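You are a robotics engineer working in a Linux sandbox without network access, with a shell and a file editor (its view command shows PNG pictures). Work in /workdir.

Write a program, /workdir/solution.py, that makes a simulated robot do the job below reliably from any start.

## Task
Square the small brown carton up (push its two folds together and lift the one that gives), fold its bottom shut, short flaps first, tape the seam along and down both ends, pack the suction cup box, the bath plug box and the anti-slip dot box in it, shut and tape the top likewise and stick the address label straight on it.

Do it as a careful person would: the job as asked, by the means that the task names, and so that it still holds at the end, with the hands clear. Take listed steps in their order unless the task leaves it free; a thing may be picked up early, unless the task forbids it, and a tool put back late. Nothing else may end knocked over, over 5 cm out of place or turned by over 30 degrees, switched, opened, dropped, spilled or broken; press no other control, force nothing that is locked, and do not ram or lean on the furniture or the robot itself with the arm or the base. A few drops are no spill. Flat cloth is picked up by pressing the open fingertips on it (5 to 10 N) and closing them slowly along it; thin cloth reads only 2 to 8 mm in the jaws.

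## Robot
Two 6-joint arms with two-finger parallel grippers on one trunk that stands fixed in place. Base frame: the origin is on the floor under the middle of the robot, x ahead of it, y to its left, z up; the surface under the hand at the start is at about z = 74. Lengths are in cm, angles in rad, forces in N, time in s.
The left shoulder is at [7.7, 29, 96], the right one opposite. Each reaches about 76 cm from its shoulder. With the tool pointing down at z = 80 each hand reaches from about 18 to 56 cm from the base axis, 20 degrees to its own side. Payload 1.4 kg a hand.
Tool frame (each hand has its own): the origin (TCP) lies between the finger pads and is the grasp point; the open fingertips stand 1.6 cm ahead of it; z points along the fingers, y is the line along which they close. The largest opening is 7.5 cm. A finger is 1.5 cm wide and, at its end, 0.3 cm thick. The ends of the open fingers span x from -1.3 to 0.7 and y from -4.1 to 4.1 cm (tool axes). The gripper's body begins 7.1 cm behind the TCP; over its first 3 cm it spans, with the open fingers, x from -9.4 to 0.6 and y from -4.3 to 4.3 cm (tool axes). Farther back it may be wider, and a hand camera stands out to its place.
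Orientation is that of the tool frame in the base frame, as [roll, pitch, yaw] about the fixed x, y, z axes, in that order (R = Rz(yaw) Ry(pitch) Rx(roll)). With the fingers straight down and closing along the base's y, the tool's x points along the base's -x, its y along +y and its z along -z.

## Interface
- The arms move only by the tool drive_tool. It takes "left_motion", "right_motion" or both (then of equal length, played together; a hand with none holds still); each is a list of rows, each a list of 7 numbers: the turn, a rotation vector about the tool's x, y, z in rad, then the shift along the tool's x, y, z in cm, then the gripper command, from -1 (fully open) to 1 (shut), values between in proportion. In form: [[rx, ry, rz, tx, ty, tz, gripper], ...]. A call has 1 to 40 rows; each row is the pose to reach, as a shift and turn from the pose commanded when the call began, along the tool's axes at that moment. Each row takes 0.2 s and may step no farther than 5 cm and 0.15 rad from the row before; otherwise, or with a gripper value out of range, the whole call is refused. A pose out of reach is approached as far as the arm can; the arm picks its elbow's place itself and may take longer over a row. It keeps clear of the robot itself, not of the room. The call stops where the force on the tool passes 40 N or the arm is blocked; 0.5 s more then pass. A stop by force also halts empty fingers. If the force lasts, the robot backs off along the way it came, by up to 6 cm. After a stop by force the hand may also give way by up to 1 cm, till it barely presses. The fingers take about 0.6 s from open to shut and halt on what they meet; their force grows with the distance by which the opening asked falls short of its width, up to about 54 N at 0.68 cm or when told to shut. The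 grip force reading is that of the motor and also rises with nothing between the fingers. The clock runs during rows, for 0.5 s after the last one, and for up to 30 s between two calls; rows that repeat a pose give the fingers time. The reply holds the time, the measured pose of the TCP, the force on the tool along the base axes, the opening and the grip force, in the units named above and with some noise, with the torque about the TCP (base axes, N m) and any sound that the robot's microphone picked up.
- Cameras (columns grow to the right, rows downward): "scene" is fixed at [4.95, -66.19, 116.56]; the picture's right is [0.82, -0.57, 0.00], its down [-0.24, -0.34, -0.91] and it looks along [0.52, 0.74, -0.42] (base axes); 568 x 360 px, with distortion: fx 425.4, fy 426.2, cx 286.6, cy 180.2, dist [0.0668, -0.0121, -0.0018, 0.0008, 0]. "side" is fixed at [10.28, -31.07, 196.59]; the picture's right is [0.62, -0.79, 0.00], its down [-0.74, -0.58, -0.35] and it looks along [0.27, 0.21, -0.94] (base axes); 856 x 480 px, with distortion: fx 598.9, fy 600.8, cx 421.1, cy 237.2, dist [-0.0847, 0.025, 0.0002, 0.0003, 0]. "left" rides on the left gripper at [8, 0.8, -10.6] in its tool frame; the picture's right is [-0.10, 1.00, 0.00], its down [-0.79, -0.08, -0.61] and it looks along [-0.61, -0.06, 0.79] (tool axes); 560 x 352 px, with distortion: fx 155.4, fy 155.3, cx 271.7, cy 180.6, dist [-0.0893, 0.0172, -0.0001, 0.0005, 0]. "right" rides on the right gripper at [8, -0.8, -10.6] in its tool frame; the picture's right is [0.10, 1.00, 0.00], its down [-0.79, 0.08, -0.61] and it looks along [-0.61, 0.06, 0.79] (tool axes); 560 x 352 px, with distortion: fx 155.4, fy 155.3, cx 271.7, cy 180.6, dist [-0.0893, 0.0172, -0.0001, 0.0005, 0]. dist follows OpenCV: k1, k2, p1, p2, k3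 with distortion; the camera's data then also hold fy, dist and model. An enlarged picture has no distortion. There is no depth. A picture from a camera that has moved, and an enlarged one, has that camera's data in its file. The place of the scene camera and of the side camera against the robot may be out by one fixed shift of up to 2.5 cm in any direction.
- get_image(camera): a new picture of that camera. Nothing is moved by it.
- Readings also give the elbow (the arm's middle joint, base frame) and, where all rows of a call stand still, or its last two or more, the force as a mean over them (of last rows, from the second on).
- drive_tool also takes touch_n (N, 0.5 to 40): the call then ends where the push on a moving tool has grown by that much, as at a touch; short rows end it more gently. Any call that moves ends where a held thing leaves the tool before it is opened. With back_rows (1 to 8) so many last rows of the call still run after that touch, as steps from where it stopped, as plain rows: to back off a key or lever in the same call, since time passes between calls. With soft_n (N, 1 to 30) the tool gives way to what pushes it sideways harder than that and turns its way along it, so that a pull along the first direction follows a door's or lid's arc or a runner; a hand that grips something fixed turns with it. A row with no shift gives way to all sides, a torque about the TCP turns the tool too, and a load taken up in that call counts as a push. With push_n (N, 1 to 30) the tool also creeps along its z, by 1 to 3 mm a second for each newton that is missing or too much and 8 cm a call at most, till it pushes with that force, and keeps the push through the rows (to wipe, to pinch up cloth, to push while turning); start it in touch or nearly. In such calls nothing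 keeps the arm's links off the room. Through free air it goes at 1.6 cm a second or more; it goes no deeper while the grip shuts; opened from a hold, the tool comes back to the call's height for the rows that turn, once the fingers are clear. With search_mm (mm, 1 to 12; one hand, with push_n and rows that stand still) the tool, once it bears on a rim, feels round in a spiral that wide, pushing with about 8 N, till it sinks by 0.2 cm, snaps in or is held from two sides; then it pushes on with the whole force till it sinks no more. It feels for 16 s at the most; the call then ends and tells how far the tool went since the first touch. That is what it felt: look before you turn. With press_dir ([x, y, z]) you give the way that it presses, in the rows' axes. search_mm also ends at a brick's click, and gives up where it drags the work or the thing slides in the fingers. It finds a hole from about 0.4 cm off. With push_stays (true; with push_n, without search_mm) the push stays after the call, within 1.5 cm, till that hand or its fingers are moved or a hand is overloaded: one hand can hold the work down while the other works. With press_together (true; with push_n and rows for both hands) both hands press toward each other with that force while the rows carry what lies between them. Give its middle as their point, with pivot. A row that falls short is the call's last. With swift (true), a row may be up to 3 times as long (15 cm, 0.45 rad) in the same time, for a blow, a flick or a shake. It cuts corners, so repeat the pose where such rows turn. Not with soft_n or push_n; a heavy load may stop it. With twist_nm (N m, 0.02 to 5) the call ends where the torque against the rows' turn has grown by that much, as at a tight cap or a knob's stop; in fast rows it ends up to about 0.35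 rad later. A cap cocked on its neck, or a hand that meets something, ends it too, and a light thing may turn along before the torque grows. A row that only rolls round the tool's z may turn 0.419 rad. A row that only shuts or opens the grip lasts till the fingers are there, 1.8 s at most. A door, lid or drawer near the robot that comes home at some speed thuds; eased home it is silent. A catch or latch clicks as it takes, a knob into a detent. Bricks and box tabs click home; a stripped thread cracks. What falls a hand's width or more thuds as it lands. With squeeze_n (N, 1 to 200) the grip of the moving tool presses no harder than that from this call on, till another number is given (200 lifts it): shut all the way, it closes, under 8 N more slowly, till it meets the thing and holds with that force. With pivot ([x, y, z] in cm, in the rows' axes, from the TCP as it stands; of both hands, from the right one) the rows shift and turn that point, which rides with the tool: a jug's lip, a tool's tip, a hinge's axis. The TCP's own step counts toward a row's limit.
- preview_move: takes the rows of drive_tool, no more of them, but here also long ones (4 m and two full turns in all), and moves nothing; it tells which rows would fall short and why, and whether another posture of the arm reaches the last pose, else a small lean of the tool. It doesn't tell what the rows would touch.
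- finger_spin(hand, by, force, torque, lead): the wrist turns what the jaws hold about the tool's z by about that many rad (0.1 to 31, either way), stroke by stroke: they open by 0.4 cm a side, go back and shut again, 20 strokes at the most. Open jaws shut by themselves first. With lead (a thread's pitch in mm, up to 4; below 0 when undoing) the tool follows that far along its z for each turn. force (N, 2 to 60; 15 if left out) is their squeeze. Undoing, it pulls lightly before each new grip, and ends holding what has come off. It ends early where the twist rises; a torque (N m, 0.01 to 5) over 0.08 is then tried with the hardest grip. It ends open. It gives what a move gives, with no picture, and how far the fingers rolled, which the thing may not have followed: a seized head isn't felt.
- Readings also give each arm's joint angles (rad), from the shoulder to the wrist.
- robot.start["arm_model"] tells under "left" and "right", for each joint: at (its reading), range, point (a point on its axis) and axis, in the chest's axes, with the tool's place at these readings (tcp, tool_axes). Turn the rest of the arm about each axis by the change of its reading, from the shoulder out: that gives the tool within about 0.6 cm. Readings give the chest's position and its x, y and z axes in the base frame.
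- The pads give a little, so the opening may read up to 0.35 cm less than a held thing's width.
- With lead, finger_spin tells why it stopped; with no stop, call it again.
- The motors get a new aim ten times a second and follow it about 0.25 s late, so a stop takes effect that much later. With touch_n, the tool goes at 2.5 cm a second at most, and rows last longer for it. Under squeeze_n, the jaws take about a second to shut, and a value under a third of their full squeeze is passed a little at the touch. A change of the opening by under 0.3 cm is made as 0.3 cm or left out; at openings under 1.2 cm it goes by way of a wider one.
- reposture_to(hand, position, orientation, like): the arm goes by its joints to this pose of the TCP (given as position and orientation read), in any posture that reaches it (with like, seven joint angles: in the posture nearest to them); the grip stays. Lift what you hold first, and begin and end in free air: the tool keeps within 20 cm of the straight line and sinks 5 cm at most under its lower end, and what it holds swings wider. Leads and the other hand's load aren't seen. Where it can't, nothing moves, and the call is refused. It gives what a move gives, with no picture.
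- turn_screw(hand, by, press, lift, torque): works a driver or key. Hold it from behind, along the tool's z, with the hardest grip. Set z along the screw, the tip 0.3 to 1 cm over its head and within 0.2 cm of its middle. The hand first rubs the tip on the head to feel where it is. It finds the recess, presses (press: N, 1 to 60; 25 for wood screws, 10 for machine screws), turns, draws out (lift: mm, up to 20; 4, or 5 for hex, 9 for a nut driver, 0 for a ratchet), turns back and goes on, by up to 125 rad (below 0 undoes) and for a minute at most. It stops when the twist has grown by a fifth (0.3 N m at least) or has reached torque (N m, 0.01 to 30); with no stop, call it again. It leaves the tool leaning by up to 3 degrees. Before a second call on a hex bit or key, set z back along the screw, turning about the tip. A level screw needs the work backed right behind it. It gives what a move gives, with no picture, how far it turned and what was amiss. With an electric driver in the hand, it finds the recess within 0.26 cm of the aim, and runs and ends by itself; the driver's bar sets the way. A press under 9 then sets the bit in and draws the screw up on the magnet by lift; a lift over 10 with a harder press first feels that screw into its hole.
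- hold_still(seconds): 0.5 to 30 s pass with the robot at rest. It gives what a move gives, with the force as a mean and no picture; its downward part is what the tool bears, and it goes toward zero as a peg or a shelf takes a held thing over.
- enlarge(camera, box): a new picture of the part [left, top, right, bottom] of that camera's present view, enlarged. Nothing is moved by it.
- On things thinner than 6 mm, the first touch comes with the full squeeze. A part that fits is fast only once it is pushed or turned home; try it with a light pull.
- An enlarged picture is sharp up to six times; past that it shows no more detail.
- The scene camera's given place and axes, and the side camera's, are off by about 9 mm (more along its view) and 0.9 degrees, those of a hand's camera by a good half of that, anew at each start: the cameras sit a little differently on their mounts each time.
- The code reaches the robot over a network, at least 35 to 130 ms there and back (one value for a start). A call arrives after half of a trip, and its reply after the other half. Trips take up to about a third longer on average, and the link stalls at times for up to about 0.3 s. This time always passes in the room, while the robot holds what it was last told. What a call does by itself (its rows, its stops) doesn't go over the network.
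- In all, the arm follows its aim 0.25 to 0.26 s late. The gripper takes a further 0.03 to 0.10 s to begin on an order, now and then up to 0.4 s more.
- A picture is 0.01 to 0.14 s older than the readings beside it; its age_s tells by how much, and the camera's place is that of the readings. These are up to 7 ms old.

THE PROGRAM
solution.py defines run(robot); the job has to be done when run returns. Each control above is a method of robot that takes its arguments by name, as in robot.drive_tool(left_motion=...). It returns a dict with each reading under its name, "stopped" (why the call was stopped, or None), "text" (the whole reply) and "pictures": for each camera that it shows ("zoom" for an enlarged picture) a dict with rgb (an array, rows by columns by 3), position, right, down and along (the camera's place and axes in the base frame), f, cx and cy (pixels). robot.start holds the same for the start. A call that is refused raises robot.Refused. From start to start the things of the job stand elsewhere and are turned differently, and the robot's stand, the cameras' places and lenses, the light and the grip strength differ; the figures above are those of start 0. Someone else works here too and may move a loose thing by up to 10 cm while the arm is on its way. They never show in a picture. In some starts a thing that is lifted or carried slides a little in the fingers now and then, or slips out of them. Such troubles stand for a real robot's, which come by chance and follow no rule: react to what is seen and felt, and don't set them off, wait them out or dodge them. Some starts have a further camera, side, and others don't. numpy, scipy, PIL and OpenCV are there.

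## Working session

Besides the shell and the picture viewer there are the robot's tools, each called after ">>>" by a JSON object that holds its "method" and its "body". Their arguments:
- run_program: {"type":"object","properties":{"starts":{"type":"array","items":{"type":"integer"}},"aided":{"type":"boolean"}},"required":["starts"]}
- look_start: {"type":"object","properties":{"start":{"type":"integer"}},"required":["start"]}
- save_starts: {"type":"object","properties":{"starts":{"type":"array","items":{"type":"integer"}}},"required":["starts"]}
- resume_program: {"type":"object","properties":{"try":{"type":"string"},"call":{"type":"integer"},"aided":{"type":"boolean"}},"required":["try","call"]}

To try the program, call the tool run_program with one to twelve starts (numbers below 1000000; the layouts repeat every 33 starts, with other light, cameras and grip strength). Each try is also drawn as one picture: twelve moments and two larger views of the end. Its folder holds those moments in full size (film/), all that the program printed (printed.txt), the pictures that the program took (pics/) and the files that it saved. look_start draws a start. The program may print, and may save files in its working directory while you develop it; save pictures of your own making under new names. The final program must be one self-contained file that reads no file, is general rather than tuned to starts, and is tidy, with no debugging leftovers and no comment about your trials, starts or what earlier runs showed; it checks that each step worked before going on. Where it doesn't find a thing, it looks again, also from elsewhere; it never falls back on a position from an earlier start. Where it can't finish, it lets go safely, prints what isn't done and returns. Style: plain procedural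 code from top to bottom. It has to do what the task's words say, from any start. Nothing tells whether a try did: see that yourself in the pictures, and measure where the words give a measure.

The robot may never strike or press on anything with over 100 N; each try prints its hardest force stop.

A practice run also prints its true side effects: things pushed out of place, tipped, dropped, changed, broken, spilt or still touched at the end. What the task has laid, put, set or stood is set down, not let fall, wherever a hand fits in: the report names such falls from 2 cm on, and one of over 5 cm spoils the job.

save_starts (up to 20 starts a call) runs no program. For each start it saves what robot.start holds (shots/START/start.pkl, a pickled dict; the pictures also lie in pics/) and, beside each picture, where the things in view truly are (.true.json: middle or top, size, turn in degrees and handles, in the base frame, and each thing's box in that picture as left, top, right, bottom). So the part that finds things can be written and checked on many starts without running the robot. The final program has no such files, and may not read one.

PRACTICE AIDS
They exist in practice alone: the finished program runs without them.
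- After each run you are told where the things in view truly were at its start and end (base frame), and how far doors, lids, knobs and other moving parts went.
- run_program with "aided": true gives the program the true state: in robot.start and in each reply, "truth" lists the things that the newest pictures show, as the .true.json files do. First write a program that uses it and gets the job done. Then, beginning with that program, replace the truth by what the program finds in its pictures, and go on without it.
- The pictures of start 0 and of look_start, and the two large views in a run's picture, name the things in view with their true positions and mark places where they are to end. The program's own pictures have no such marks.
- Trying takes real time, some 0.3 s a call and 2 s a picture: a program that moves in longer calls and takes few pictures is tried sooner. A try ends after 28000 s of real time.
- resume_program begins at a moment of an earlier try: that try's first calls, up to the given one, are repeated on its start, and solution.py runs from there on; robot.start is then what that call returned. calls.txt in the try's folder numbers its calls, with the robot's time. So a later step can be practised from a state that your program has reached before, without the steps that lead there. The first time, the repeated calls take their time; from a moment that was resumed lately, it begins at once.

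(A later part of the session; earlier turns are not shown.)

```bash
cd /workdir; sed -n '/==== 1/,/FAILED/p' runs/082_start341/log.txt | grep -v "see suct\|see anti" | cut -c1-140 | head -48
```

```text
! ==== 1 square the carton up t41 ck s1 call 22
! places 10 [42. -8. 46.] 2.0 [ 40. -10.  46.] 2.0
! squaring place [ 31. -23. -61.] [ 37. -20. -31.] 1.20
! drag [ 0.  13.  -0.  -0.5 -0.9] [  0.  -13.   -0.4   0.2  -0.9]
! shift suction cup box left ease 4.2 bonus -0.2 [47.  2. 36.] [ 47.   5. 330.] 
#31 t84 gripped L p[46.1  2.5 77.1] e[-0.2  0.2 -0.2] a0.4 F[-2  2  0] g5.1
#39 see bath pl [57.5 -7.3] [107.] err [ 0.4 -0.3] [-12] s58 n38 d0.27
! shift bath plug box left ease 3.6 bonus -2.1 [ 57.  -7. 107.] [ 59.  -1. 150.] 
#43 see bath pl [56.8 -7.6] [119.] err [-0.3 -0.6] [0] s78 n32 d0.27
#48 t102 gripped L p[55.9 -5.9 76.7] e[ 0.4 -0.2  0.6] a1.1 F[2 0 1] g5.9
#65 see carton [ 37.6 -19.9] [-29.   2.  -1.  -2.   0.  -0. -90.] err [-0.2 -0.1] [ 0  0 -1 -2  0  0] s82 n239 d0.11 [76, 76]
! places 10 [42. -8. 46.] 2.0 [ 40. -10.  46.] 2.0
! squaring place [ 38. -20. -29.] [ 38. -20. -29.] 1.20
! lifting 1.50 {'left': (-1, 10), 'right': (-1, -5)}
! shift suction cup box left ease 4.1 bonus -0.5 [ 47.   5. -30.] [59. 17.  0.] 
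#72 t147 gripped L p[47.4  4.6 77.2] e[ 0.3 -0.1  0.2] a0.6 F[-2  2  0] g5.1
  push (12, 10) span 36.27 wall 2 |   0   0   0  -0 | [ 38.9 -18.1  75.6] yaw -28 tip 90
     tips [-1.42 11.37 -0.05] [ -0.59 -24.83   1.97] 0.00
  push (18, 25) span 35.07 wall 15 |  -0   0  -0  -0 | [ 38.8 -17.8  76.3] yaw -29 tip 90
     tips [-1.3  10.74  0.19] [ -1.01 -24.17   3.54] 0.00
  push (36, 13) span 34.82 wall 32 |  -0   0  -0  -0 | [ 39.2 -17.   78.4] yaw -29 tip 90
     tips [-1.37 11.33 -0.02] [ -0.99 -22.63   7.72] 0.00
  push (100, 5) span 24.18 wall 99 |  -0   0  -0  -0 | [ 43.  -10.7  81.9] yaw -27 tip 90
     tips [-1.33 11.79 -0.04] [-0.79 -8.37 13.29] 0.00
  push (45, -3) span 37.24 wall 46 |  -0   0  -0  -0 | [ 39.8 -16.1  79.8] yaw -29 tip 90
     tips [-1.3  12.4  -0.16] [ -1.52 -23.59   9.43] 0.00
#94 see carton [ 39.7 -16.1] [-29.  44.  -2.  -3.  -1.   1. -90.] err [-0.1  0. ] [ 0 -2 -2 -3 -1  1] s86 n203 d0.09 [78, 26]
! bend 0.21 (-1, 20) (-1, 15)
  hook 102 wall 74 |  -0   0  -0  -0 | [ 42.2 -11.5  81.6] yaw -28 tip 90
  hook 142 wall 41 |   0   0   0  -0 | [49.5  0.3 80.9] yaw -33 tip 90
   wall 41 |   0   0   0  -0 | [49.5  0.3 80.8] yaw -33 tip 90
!! posture is off 0.94
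#105 see carton [45.3 -2. ] [-32.  87.  -2.  -3.  -2.   2. -90.] s22 n223 d0.25 [20, 19]
   wall 41 |   0   0   0  -0 | [49.5  0.3 80.8] yaw -33 tip 90
!! posture is off 0.94
#107 see carton [47.9 -1.4] [-39.  52.  -2.  -3.  -2.   2. -90.] s25 n260 d0.16 [18, 23]
   wall 41 |   0   0   0  -0 | [49.5  0.3 80.8] yaw -33 tip 90
!! posture is off 0.94
#109 see carton [50.   0.3] [-39.  42.  -4.  -1.   0.   0. -90.] s39 n308 d0.13 [15, 28, 33, 36, 20, 13, 16]
   wall 41 |   0   0   0  -0 | [49.5  0.3 80.8] yaw -33 tip 90
!! posture is off 0.94
#111 see carton [50.3  0.3] [-35.  24.  -5.  -2.  -1.  -3. -90.] s38 n462 d0.11 [18, 32, 36, 33, 20, 14, 17]
   wall 41 |   0   0   0  -0 | [49.5  0.3 80.8] yaw -33 tip 90
!! posture is off 0.94
#113 see carton [50.2  0.4] [-34.  23.  -2.  -2.  -2.  -4. -90.] s40 n559 d0.11 [19, 38, 38, 32, 18, 14, 19]
!! FAILED square the carton up the carton is not to be seen
```

View /workdir/runs/082_start341/film.png

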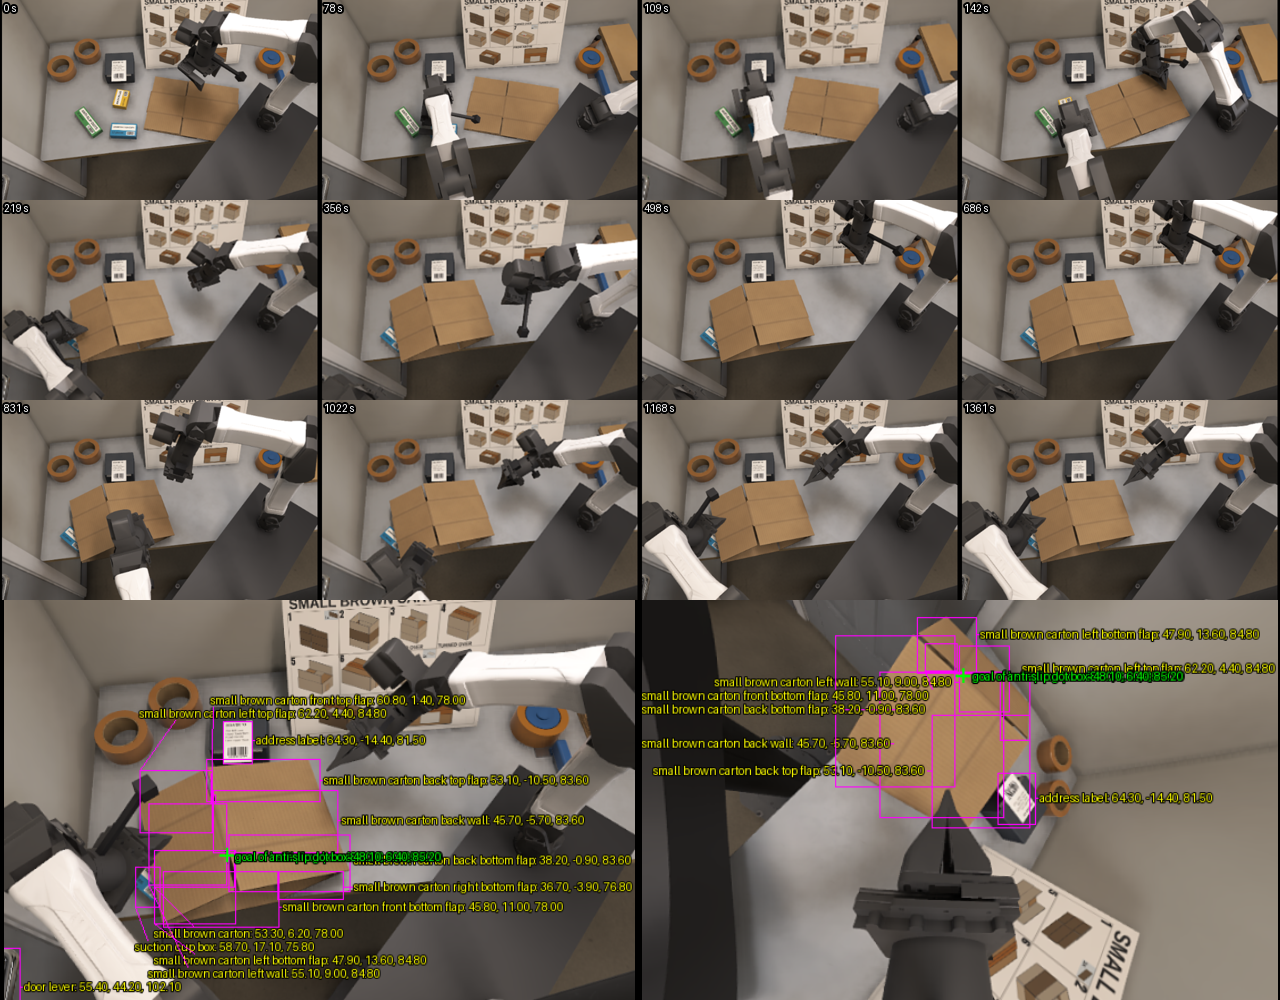

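```bash
cd /workdir && cp -r src old/src_ctx19 2>/dev/null; wc -l src/*.py && cat src/38_square.py
```

```text
   352 src/00_base.py
   122 src/10_carton.py
   208 src/20_clear.py
   322 src/30_sight.py
   230 src/35_survey.py
   231 src/37_hold.py
   188 src/38_square.py
   156 src/40_fold.py
   197 src/50_turn.py
   243 src/60_tape.py
   122 src/65_pack.py
   133 src/70_label.py
   137 src/80_job.py
     4 src/99_main.py
  2645 total
# ---------------------------------------------------------------- squaring up
# The floor frame lies under the middle of the lying carton's lower wall, with y toward the left fold.

WING = vec(-3.8, 0, -2.1)  # a point on the fingers' slanting edge


def floor_frame(place, theta):
    return on_table(place) @ frame(None, (0, WIDE / 2 * cos(theta), 0))


def on_fold(F, hold, y, z, lean):
    """The shut fingers with their flat side toward a fold."""
    sign, slant = hold
    return F @ tool((-1, y, z), (sin(slant), sin(lean) * cos(slant), -cos(lean) * cos(slant)), (sign, 0, 0), TIP)


def hook(F, hold, theta, off=(0, 0, 0)):
    """The right fingers' slanting edge on the carton's upper right corner."""
    lean, slant = np.interp(theta, (50, 80, 100), (20, 0, -12)), hold[1]
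    corner = vec(0, -LONG / 2 - CARD - WIDE * cos(theta), 0.6 + WIDE * sin(theta))
    return F @ tool(corner + off, (sin(slant), sin(lean) * cos(slant), -cos(lean) * cos(slant)), (0, -1, 0), WING)


def squaring_poses(work, hand, F, hold):
    """The poses that bound what a hand does in one of the works of squaring up."""
    push = F[:3, 1] * 25
    if hand == "left" and work == "bend":
        return [on_fold(F, hold, y, z, -50) for y, z in ((11.4, 0), (18, 5.5), (26, 11))]
    if hand == "left":
        return [on_fold(F, hold, 13, 5, -35), on_fold(F, hold, 12, 0, -45), bearing(hand, on_fold(F, hold, 12, 0, -35), -push)]
    if work == "bend":
        return [hook(F, hold, 45, (0, -3, 0)), hook(F, hold, 70, (0, -1.5, 1)), hook(F, hold, 100), hook(F, hold, 140)]
    return [on_fold(F, hold, -28, 0, 0), bearing(hand, on_fold(F, hold, -26, 0, 0), push), on_fold(F, hold, -9, 14, 0), on_fold(F, hold, -24, 9, 0)]


def plan_squaring(work, F):
    """The room to spare for a work and the best hold of each hand; a fold slips off fingers whose slanting edge lies low."""
    far, found = fixtures("table"), {}
    for hand in HANDS:
        liked, best = 17 * (work == "bend" and hand == "right"), (-99.0,)
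        holds = [(sign, slant) for sign, slant in product((-1, 1), range(-30, 41, 5)) if sign * slant <= 10 or (work, hand) != ("lift", "right")]
        for hold in sorted(holds, key=lambda hold: abs(hold[1] - liked)):
            if 1.5 - abs(hold[1] - liked) / 50 > best[0]:
                spare = min(1.5, *[margin(hand, T, far) for T in squaring_poses(work, hand, F, hold)])
                best = max(best, (spare - abs(hold[1] - liked) / 50, spare, hold))
        found[hand] = best
    return min(spare for _, spare, _ in found.values()), {hand: hold for hand, (_, _, hold) in found.items()}


def squaring_place():
    """The nearest place where the flat carton can well be squared and stood up."""
    here, others, next_places, best = numbers_of("carton")[PLACE], fixtures("table"), work_places([closing_room]), (-99.0,)
    for off in sorted(product(range(-15, 10, 3), range(-12, 28, 3), range(-30, 31, 10)), key=lambda off: np.linalg.norm(off / vec(1, 1, 3))):
        place, cost = here + off, np.linalg.norm(off / vec(1, 1, 3)) / 25 + 0.45 * any(off)
        F = floor_frame(place, 2)
        tests = (lambda: min(over_table(at(F, ((0, 13, 0), (0, -28, 0)))).min() - 6, over_table(place) - 9) / 2,
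                 lambda: carton_clearance(resting(place, LYING, 2), 2, others) + 0.5 * (1 + (not any(off))), lambda: plan_squaring("lift", F)[0],
                 lambda: plan_squaring("bend", F)[0], lambda: pinch_room(resting((*F[:2, 3], place[2]), LYING, 90), next_places) - 0.4)
        spare = 1.2
        for test in tests:
            if spare - cost > best[0]:
                spare = min(spare, test())
        if spare - cost > best[0]:
            best = spare - cost, place
            S["dev"] = spare  #DEV
    log("! squaring place", here.round(), best[1].round(), float(S["dev"]))  #DEV
    return best[1]


def drag_carton(robot, place):
    """Press the fingertips of both hands on the flat carton and slide it to a place."""
    here, far, above = numbers_of("carton")[PLACE].copy(), fixtures("table"), 3.5 + WIDE * sin(carton()[1])

    def pressing(press, t, height=0.0):
        return tip_at(at(on_table(here + (place - here) * t, height), press[0]), press[1])

    def choice(hand):
        """A hand's best few ways to press, each with its worth and the balls of the arm at its start and its end."""
        options = [((x, y * np.sign(ARM_BASE[hand][1]), 1.2), R) for x in (0, -8, 8) for y in (13, 8) for R in leanings(45)]
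        rated = [(min(1.5, *[margin(hand, pressing(press, t), far) for t in (0, 1)]) - press[1][2, 2] + abs(press[0][1]) / 10 - abs(press[0][0]) / 40, press) for press in options]
        return [(worth, press, [balls(hand, pressing(press, t)) for t in (0, 1)]) for worth, press in sorted(rated, key=lambda pair: -pair[0])[:30] if worth > 0]

    pairs = [(left[0] + right[0] + min(5.0, *map(between, left[2], right[2])), dict(left=left[1], right=right[1])) for left, right in product(*map(choice, HANDS))]
    if not pairs:
        raise Failed("the carton is out of reach")
    presses = max(pairs, key=lambda pair: pair[0])[1]
    log("! drag", *[np.r_[p[0][:2], p[1][:, 2].round(1)] for p in presses.values()])  #DEV
    clear_away(robot, [bulk(resting(here + (place - here) * t, LYING, 2), 2) for t in (0.3, 0.65, 1)])
    travel_both(robot, {hand: pressing(presses[hand], 0, above) for hand in HANDS}, dict.fromkeys(HANDS, SHUT))
    confirm(robot, "carton")
    paths = []
    for hand, press in presses.items():
        pull = 3 * unit(pressing(press, 1, 1e-6)[:3, 3] - pressing(press, 0)[:3, 3])
        paths.append([pressing(press, 0)] + [bearing(hand, pressing(press, t), pull * (t > 0) - UP * 9) for t in np.linspace(0, 1.1, 12)] + [pressing(press, 1.1, above)])
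    move_both(robot, *paths, cm=1.2)
    unmoved, numbers_of("carton")[PLACE] = numbers_of("carton").copy(), place
    look(robot, "carton", [unmoved])


def lift_fold(robot):
    """Push the flat carton's folds together and lift the right one as it gives."""
    F = floor_frame(numbers_of("carton"), carton()[1])
    spare, holds = plan_squaring("lift", F)
    log("! lifting", float(spare), holds)  #DEV
    if spare < -0.5:
        raise Failed("the carton's folds are out of reach")
    clear_away(robot, cubes(balls("left", on_fold(F, holds["left"], 13, 0, -35))) + [block(F, (HIGH + WIDE + 4, LONG + 8, WIDE))])
    travel_both(robot, {"left": on_fold(F, holds["left"], 13, 5, -35), "right": on_fold(F, holds["right"], -28, 5, 0)}, dict.fromkeys(HANDS, SHUT))
    confirm(robot, "carton")
    F = floor_frame(numbers_of("carton"), carton()[1]) @ frame(None, (0, 0.8, 0))

    def pushing(theta, force, left=-35, right=0, lift=0.0):
        """The left fingers stand on the table as a stop."""
        y, z = -LONG / 2 - WIDE * cos(theta), WIDE * sin(theta)
        _, inward, up = force * unit((0, LONG + WIDE * cos(theta), z))
        return (bearing("left", on_fold(F, holds["left"], LONG / 2 + 0.4, 0, left), F[:3, 1] * (2.5 - inward) - UP * np.interp(inward, (3, 10), (4.7, 7.5))),
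                bearing("right", on_fold(F, holds["right"], y - 0.7, max(0, z - 1.2) + lift, right), F[:3, 1] * inward - UP * (up if theta else 2)))

    def push(*keys, lift=0.0):
        """Gives the distance between the fingertips and the height of the right one."""
        if move_both(robot, *zip(*[pushing(*key, lift=lift) for key in keys]), cm=0.8, rad=0.04)["stopped"]:
            raise Failed("the hands were stopped on the folds")
        left, right = (at(S["pose"][hand], TIP) for hand in HANDS)
        carton_state(robot, "push %s span %.2f" % (keys[-1][:2], np.linalg.norm(left - right)))  #DEV
        log("     tips", at(inv(F), left), at(inv(F), right), float(lift))  #DEV
        if keys[-1][0] < 20 and np.linalg.norm(left - right) < LONG + WIDE - 4:
            raise Failed("the fingers slipped off the folds")
        return np.linalg.norm(left - right), right[2] - TABLE

    move_both(robot, [on_fold(F, holds["left"], 11.6, 0.5, -35), pushing(0, 2.5)[0]], [on_fold(F, holds["right"], -28.5, z, 0) for z in (0.5, -0.5)], cm=1.5)
    span, height = push((0, 3), (0, 3), (0, 8), (12, 10))
    flat, lift = span + WIDE * (1 - cos(carton()[1])), np.clip(1.6 - height, 0, 1.5)
    for left in (-35, -30, -38) if flat > LONG + WIDE - 1.5 else ():
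        height = push((12, 10), (12, 25, left, -12), (13, 25, left, 3), (18, 25, left, -8), lift=lift)[1]
        lift = min(2.5, lift + max(0, 3 - height) / 2)
        if push((20, 25, left, -5), (24, 22), (30, 18), (36, 13), lift=lift)[0] < flat - 0.7:
            push((45, 10, -45), (60, 7, -45), (75, 6, -45), (90, 5, -45), (100, 5, -45))
            wait(robot, 3)
            push((85, 1, -45), (70, 0, -45), (55, -1, -45), (45, -3, -45))
            break
        push((12, 10))
    else:
        move_both(robot, [on_fold(F, holds["left"], 13, 2, -35)], [on_fold(F, holds["right"], -28.5, 1, 0)], cm=1.0)
    unopened = numbers_of("carton").copy()
    numbers_of("carton")[[0, 1, THETA]] = *at(F, (0, -WIDE / 2 * cos(47), 0))[:2], 47
    look(robot, "carton", [unopened])


def bend_over(robot):
    """Push the opened carton well past square, so that it springs back to about square."""
    theta = carton()[1]
    F = floor_frame(numbers_of("carton"), theta)
    spare, holds = plan_squaring("bend", F)
    left, right = holds["left"], holds["right"]
    log("! bend", float(spare), left, right)  #DEV

    def push(*angles):
        forces = [F[:3, 1] * np.interp(a, (50, 95, 110), (1, 2.5, 1)) - UP * np.interp(a, (50, 85, 100, 120, 150), (0, 1, 7, 6, 4)) for a in angles]
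        move(robot, "right", *[bearing("right", hook(F, right, a), force, WING) for a, force in zip(angles, forces)], cm=0.9)
        carton_state(robot, "hook %d" % angles[-1])  #DEV

    travel(robot, "left", on_fold(F, left, 13, 1, -50), SHUT)
    travel(robot, "right", hook(F, right, theta, (0, -3, 2)), SHUT)
    stop = bearing("left", on_fold(F, left, 11.4, 0, -50), -F[:3, 1] - UP * 3)
    move_both(robot, [on_fold(F, left, 11.8, 0.2, -50), stop], [hook(F, right, theta, (0, -3, 0)), hook(F, right, theta)], cm=1)
    push(*np.linspace(theta, 102, 10))
    move(robot, "left", on_fold(F, left, 18, 5.5, -50), on_fold(F, left, 26, 11, -50))
    push(*range(106, 143, 4))
    wait(robot, 2)
    move(robot, "right", *[hook(F, right, a, vec(0, -1.5, 1) * min(1, (140 - a) / 60)) for a in range(140, 69, -5)], cm=0.9)
    numbers_of("carton")[[0, 1, THETA]] = *F[:2, 3], 86
    look(robot, "carton", [carton_but(THETA, 60)])


def square_up(robot):
    look(robot, "carton")
    for _ in range(4 if carton()[1] < 30 else 0):
        place = squaring_place()
        if np.allclose(place, numbers_of("carton")[PLACE]):
            break
        drag_carton(robot, place)
    if carton()[1] < 30:
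        lift_fold(robot)
    for _ in range(2):
        if 30 <= carton()[1] < 80:
            bend_over(robot)
    if abs(carton()[1] - 90) > 16:
        raise Failed("the carton does not stay square")
```

```bash
cd /workdir && cat runs/082_start341/log.txt | cut -c1-220 | sed -n 1,140p
```

```text
! NO SIDE
! ==== 0 find the things t0 ck s0 call 0
#22 see carton [ 31.6 -23. ] [-62.   2.  -0.  -0.  -0.   0. -90.] err [-0.2 -0. ] [0 0 0 0 0 0] s96 n948 d0.25
#22 see gun [ 18.7 -62. ] [-47.] err [0.  0.2] [-1] s73 n509 d0.33
#22 see feeder [ 64.  -14.6] [-47.] err [-0.3 -0.2] [0] s68 n941 d0.27
#22 see suction [46.6  2.4] [36.] err [-0.1 -0.2] [-1] s98 n291 d0.25
#22 see bath pl [56.9 -7.3] [119.] err [-0.2 -0.3] [0] s83 n259 d0.26
#22 see anti-sl [60.3  8.3] [-11.] err [-0.1 -0.3] [0] s91 n305 d0.27
! ==== 1 square the carton up t41 ck s1 call 22
#24 see anti-sl [60.5  8.3] [-13.] err [ 0.1 -0.3] [-2] s75 n16 d0.45
! places 10 [42. -8. 46.] 2.0 [ 40. -10.  46.] 2.0
! squaring place [ 31. -23. -61.] [ 37. -20. -31.] 1.20
! drag [ 0.  13.  -0.  -0.5 -0.9] [  0.  -13.   -0.4   0.2  -0.9]
! shift suction cup box left ease 4.2 bonus -0.2 [47.  2. 36.] [ 47.   5. 330.] 
#31 t84 gripped L p[46.1  2.5 77.1] e[-0.2  0.2 -0.2] a0.4 F[-2  2  0] g5.1
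#39 see bath pl [57.5 -7.3] [107.] err [ 0.4 -0.3] [-12] s58 n38 d0.27
! shift bath plug box left ease 3.6 bonus -2.1 [ 57.  -7. 107.] [ 59.  -1. 150.] 
#43 see bath pl [56.8 -7.6] [119.] err [-0.3 -0.6] [0] s78 n32 d0.27
#48 t102 gripped L p[55.9 -5.9 76.7] e[ 0.4 -0.2  0.6] a1.1 F[2 0 1] g5.9
#65 see carton [ 37.6 -19.9] [-29.   2.  -1.  -2.   0.  -0. -90.] err [-0.2 -0.1] [ 0  0 -1 -2  0  0] s82 n239 d0.11 [76, 76]
! places 10 [42. -8. 46.] 2.0 [ 40. -10.  46.] 2.0
! squaring place [ 38. -20. -29.] [ 38. -20. -29.] 1.20
! lifting 1.50 {'left': (-1, 10), 'right': (-1, -5)}
! shift suction cup box left ease 4.1 bonus -0.5 [ 47.   5. -30.] [59. 17.  0.] 
#72 t147 gripped L p[47.4  4.6 77.2] e[ 0.3 -0.1  0.2] a0.6 F[-2  2  0] g5.1
  push (12, 10) span 36.27 wall 2 |   0   0   0  -0 | [ 38.9 -18.1  75.6] yaw -28 tip 90
     tips [-1.42 11.37 -0.05] [ -0.59 -24.83   1.97] 0.00
  push (18, 25) span 35.07 wall 15 |  -0   0  -0  -0 | [ 38.8 -17.8  76.3] yaw -29 tip 90
     tips [-1.3  10.74  0.19] [ -1.01 -24.17   3.54] 0.00
  push (36, 13) span 34.82 wall 32 |  -0   0  -0  -0 | [ 39.2 -17.   78.4] yaw -29 tip 90
     tips [-1.37 11.33 -0.02] [ -0.99 -22.63   7.72] 0.00
  push (100, 5) span 24.18 wall 99 |  -0   0  -0  -0 | [ 43.  -10.7  81.9] yaw -27 tip 90
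     tips [-1.33 11.79 -0.04] [-0.79 -8.37 13.29] 0.00
  push (45, -3) span 37.24 wall 46 |  -0   0  -0  -0 | [ 39.8 -16.1  79.8] yaw -29 tip 90
     tips [-1.3  12.4  -0.16] [ -1.52 -23.59   9.43] 0.00
#94 see carton [ 39.7 -16.1] [-29.  44.  -2.  -3.  -1.   1. -90.] err [-0.1  0. ] [ 0 -2 -2 -3 -1  1] s86 n203 d0.09 [78, 26]
! bend 0.21 (-1, 20) (-1, 15)
  hook 102 wall 74 |  -0   0  -0  -0 | [ 42.2 -11.5  81.6] yaw -28 tip 90
  hook 142 wall 41 |   0   0   0  -0 | [49.5  0.3 80.9] yaw -33 tip 90
   wall 41 |   0   0   0  -0 | [49.5  0.3 80.8] yaw -33 tip 90
!! posture is off 0.94
#105 see carton [45.3 -2. ] [-32.  87.  -2.  -3.  -2.   2. -90.] s22 n223 d0.25 [20, 19]
   wall 41 |   0   0   0  -0 | [49.5  0.3 80.8] yaw -33 tip 90
!! posture is off 0.94
#107 see carton [47.9 -1.4] [-39.  52.  -2.  -3.  -2.   2. -90.] s25 n260 d0.16 [18, 23]
   wall 41 |   0   0   0  -0 | [49.5  0.3 80.8] yaw -33 tip 90
!! posture is off 0.94
#109 see carton [50.   0.3] [-39.  42.  -4.  -1.   0.   0. -90.] s39 n308 d0.13 [15, 28, 33, 36, 20, 13, 16]
   wall 41 |   0   0   0  -0 | [49.5  0.3 80.8] yaw -33 tip 90
!! posture is off 0.94
#111 see carton [50.3  0.3] [-35.  24.  -5.  -2.  -1.  -3. -90.] s38 n462 d0.11 [18, 32, 36, 33, 20, 14, 17]
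   wall 41 |   0   0   0  -0 | [49.5  0.3 80.8] yaw -33 tip 90
!! posture is off 0.94
#113 see carton [50.2  0.4] [-34.  23.  -2.  -2.  -2.  -4. -90.] s40 n559 d0.11 [19, 38, 38, 32, 18, 14, 19]
!! FAILED square the carton up the carton is not to be seen
   wall 41 |   0   0   0   ? | [49.5  0.3 80.8] yaw -33 tip 90
!! posture is off 0.94
#122 see carton [50.6  0.4] [-37.  18.  -2.  -3.  -1.  -0. -90.] s49 n317 d0.14 [26, 46, 44, 45, 23, 18, 27]
   wall 41 |   0   0   0  -0 | [49.5  0.3 80.8] yaw -33 tip 90
!! posture is off 0.94
#124 see carton [49.   1.3] [-31.  18.  -4.  -3.  -1.   2. -90.] s51 n425 d0.17 [27, 48, 42, 42, 22, 15, 26]
   wall 41 |   0   0   0  -0 | [49.5  0.3 80.8] yaw -33 tip 90
!! posture is off 0.94
#126 see carton [49.1  1.3] [-32.  20.  -4.  -2.  -1.   4. -90.] s52 n481 d0.16 [19, 50, 47, 42, 18, 16, 19]
   wall 41 |   0   0   0  -0 | [49.5  0.3 80.8] yaw -33 tip 90
!! posture is off 0.94
#128 see carton [49.3  1.1] [-32.  20.  -3.  -2.  -1.   2. -90.] s54 n543 d0.14 [25, 52, 48, 39, 30, 12, 25]
   wall 41 |   0   0   0  -0 | [49.5  0.3 80.8] yaw -33 tip 90
!! posture is off 0.94
#130 see carton [49.8  0.8] [-34.  21.  -4.  -0.  -1.  -1. -90.] s51 n611 d0.12 [23, 48, 49, 37, 30, 12, 24]
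!! recover the carton is not to be seen
#134 see gun [ 20.7 -49. ] [7.] s0 n2 d2.00
#134 see suction [45.5  3.8] [-90.] err [-13.2 -13.3] [89] s0 n26 d2.00
#134 see bath pl [ 45.6 -13.9] [58.] err [-15.3 -16. ] [-89] s0 n0 d2.00
#134 see anti-sl [47.3 -4.7] [-101.] err [-13.1 -13.3] [90] s0 n14 d2.00
   wall 41 |   0   0   0  -0 | [49.5  0.3 80.8] yaw -33 tip 90
!! posture is off 0.94
#134 see carton [46.1 -6.1] [-25.  84.  -1.  -2.  -3.   1. -90.] s35 n238 d0.17
   wall 41 |   0   0   0  -0 | [49.5  0.3 80.8] yaw -33 tip 90
!! posture is off 0.94
#136 see carton [46.2 -4. ] [-42.  78.  -0.  -3.  -1.   1. -90.] s27 n384 d0.17
   wall 41 |   0   0   0  -0 | [49.5  0.3 80.8] yaw -33 tip 90
!! posture is off 0.94
#138 see carton [50.1  0.5] [-35.  23.  -4.  -2.  -1.  -1. -90.] s52 n455 d0.12 [27, 44, 49, 33, 24, 17, 27]
   wall 41 |   0   0   0  -0 | [49.5  0.3 80.8] yaw -33 tip 90
!! posture is off 0.94
#140 see carton [50.1  0.5] [-34.  22.  -4.  -2.  -1.  -1. -90.] s51 n497 d0.12 [24, 43, 49, 32, 23, 15, 24]
   wall 41 |   0   0   0  -0 | [49.5  0.3 80.8] yaw -33 tip 90
!! posture is off 0.94
#142 see carton [49.6  0.6] [-33.  22.  -4.  -2.  -2.   2. -90.] s51 n603 d0.12 [30, 46, 49, 32, 24, 13, 30]
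!! FAILED square the carton up the carton is not to be seen
   wall 41 |   0   0   0   ? | [49.5  0.3 80.8] yaw -33 tip 90
!! posture is off 0.94
#151 see carton [50.1  0.7] [-40.  48.  -1.  -2.  -2.  -1. -90.] s47 n282 d0.15 [25, 40, 43, 44, 23, 16, 27]
   wall 41 |   0   0   0  -0 | [49.5  0.3 80.8] yaw -33 tip 90
!! posture is off 0.94
#153 see carton [48.9  1.3] [-31.  18.  -4.  -3.  -1.   2. -90.] s50 n424 d0.17 [25, 47, 41, 42, 21, 14, 25]
   wall 41 |   0   0   0  -0 | [49.5  0.3 80.8] yaw -33 tip 90
!! posture is off 0.94
#155 see carton [49.1  1.3] [-32.  20.  -4.  -2.  -2.   4. -90.] s50 n481 d0.16 [21, 48, 46, 40, 18, 14, 26]
   wall 41 |   0   0   0  -0 | [49.5  0.3 80.8] yaw -33 tip 90
!! posture is off 0.94
#157 see carton [49.7  0.9] [-33.  21.  -4.  -1.  -1.  -0. -90.] s50 n531 d0.14 [25, 46, 48, 37, 31, 12, 25]
   wall 41 |   0   0   0  -0 | [49.5  0.3 80.8] yaw -33 tip 90
!! posture is off 0.94
#159 see carton [49.7  0.9] [-33.  21.  -4.  -2.  -1.  -0. -90.] s52 n614 d0.12 [32, 50, 50, 36, 31, 12, 33]
!! recover the carton is not to be seen
#163 see gun [ 20.7 -49. ] [-83.] s0 n6 d2.00
#163 see suction [45.5  3.8] [-90.] err [-13.2 -13.3] [89] s0 n26 d2.00
#163 see bath pl [ 45.6 -13.9] [58.] err [-15.3 -16. ] [-89] s0 n0 d2.00
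#163 see anti-sl [47.3 -4.7] [-101.] err [-13.1 -13.3] [90] s0 n14 d2.00
   wall 41 |   0   0   0  -0 | [49.5  0.3 80.8] yaw -33 tip 90
!! posture is off 0.94
#163 see carton [46.7 -4.1] [-16.  88.  -2.  -3.  -1.   1. -90.] s24 n220 d0.20
   wall 41 |   0   0   0  -0 | [49.5  0.3 80.8] yaw -33 tip 90
!! posture is off 0.94
#165 see carton [46.3 -4. ] [-42.  79.   0.  -3.  -0.   1. -90.] s29 n385 d0.18
   wall 41 |   0   0   0  -0 | [49.5  0.3 80.8] yaw -33 tip 90
!! posture is off 0.94
#167 see carton [50.   0.5] [-34.  22.  -3.  -2.  -0.  -0. -90.] s55 n451 d0.13 [24, 43, 52, 33, 25, 17, 25]
   wall 41 |   0   0   0  -0 | [49.5  0.3 80.8] yaw -33 tip 90
!! posture is off 0.94
#169 see carton [50.   0.4] [-34.  22.  -3.  -2.  -0.  -0. -90.] s52 n491 d0.13 [24, 43, 49, 32, 21, 16, 23]
   wall 41 |   0   0   0  -0 | [49.5  0.3 80.8] yaw -33 tip 90
!! posture is off 0.94
#171 see carton [49.7  0.8] [-33.  22.  -4.  -2.  -2.   2. -90.] s53 n605 d0.12 [31, 48, 51, 31, 25, 12, 30]
!! FAILED square the carton up the carton is not to be seen
   wall 41 |   0   0   0   ? | [49.5  0.3 80.8] yaw -33 tip 90
!! posture is off 0.94
#180 see carton [50.6  0.2] [-33.  20.  -4.  -2.  -0.   0. -90.] s51 n311 d0.16 [26, 45, 47, 45, 22, 19, 26]
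   wall 41 |   0   0   0  -0 | [49.5  0.3 80.8] yaw -33 tip 90
!! posture is off 0.94
#182 see carton [48.9  1.3] [-31.  18.  -4.  -3.  -1.   2. -90.] s48 n426 d0.17 [28, 46, 41, 40, 20, 17, 29]
   wall 41 |   0   0   0  -0 | [49.5  0.3 80.8] yaw -33 tip 90
!! posture is off 0.94
#184 see carton [49.1  1.3] [-31.  19.  -5.  -2.  -1.   4. -90.] s51 n484 d0.16 [20, 48, 48, 42, 19, 13, 20]
   wall 41 |   0   0   0  -0 | [49.5  0.3 80.8] yaw -33 tip 90
!! posture is off 0.94
#186 see carton [49.6  0.9] [-33.  21.  -4.  -2.   0.   1. -90.] s50 n548 d0.13 [25, 48, 48, 40, 31, 13, 25]
   wall 41 |   0   0   0  -0 | [49.5  0.3 80.8] yaw -33 tip 90
```

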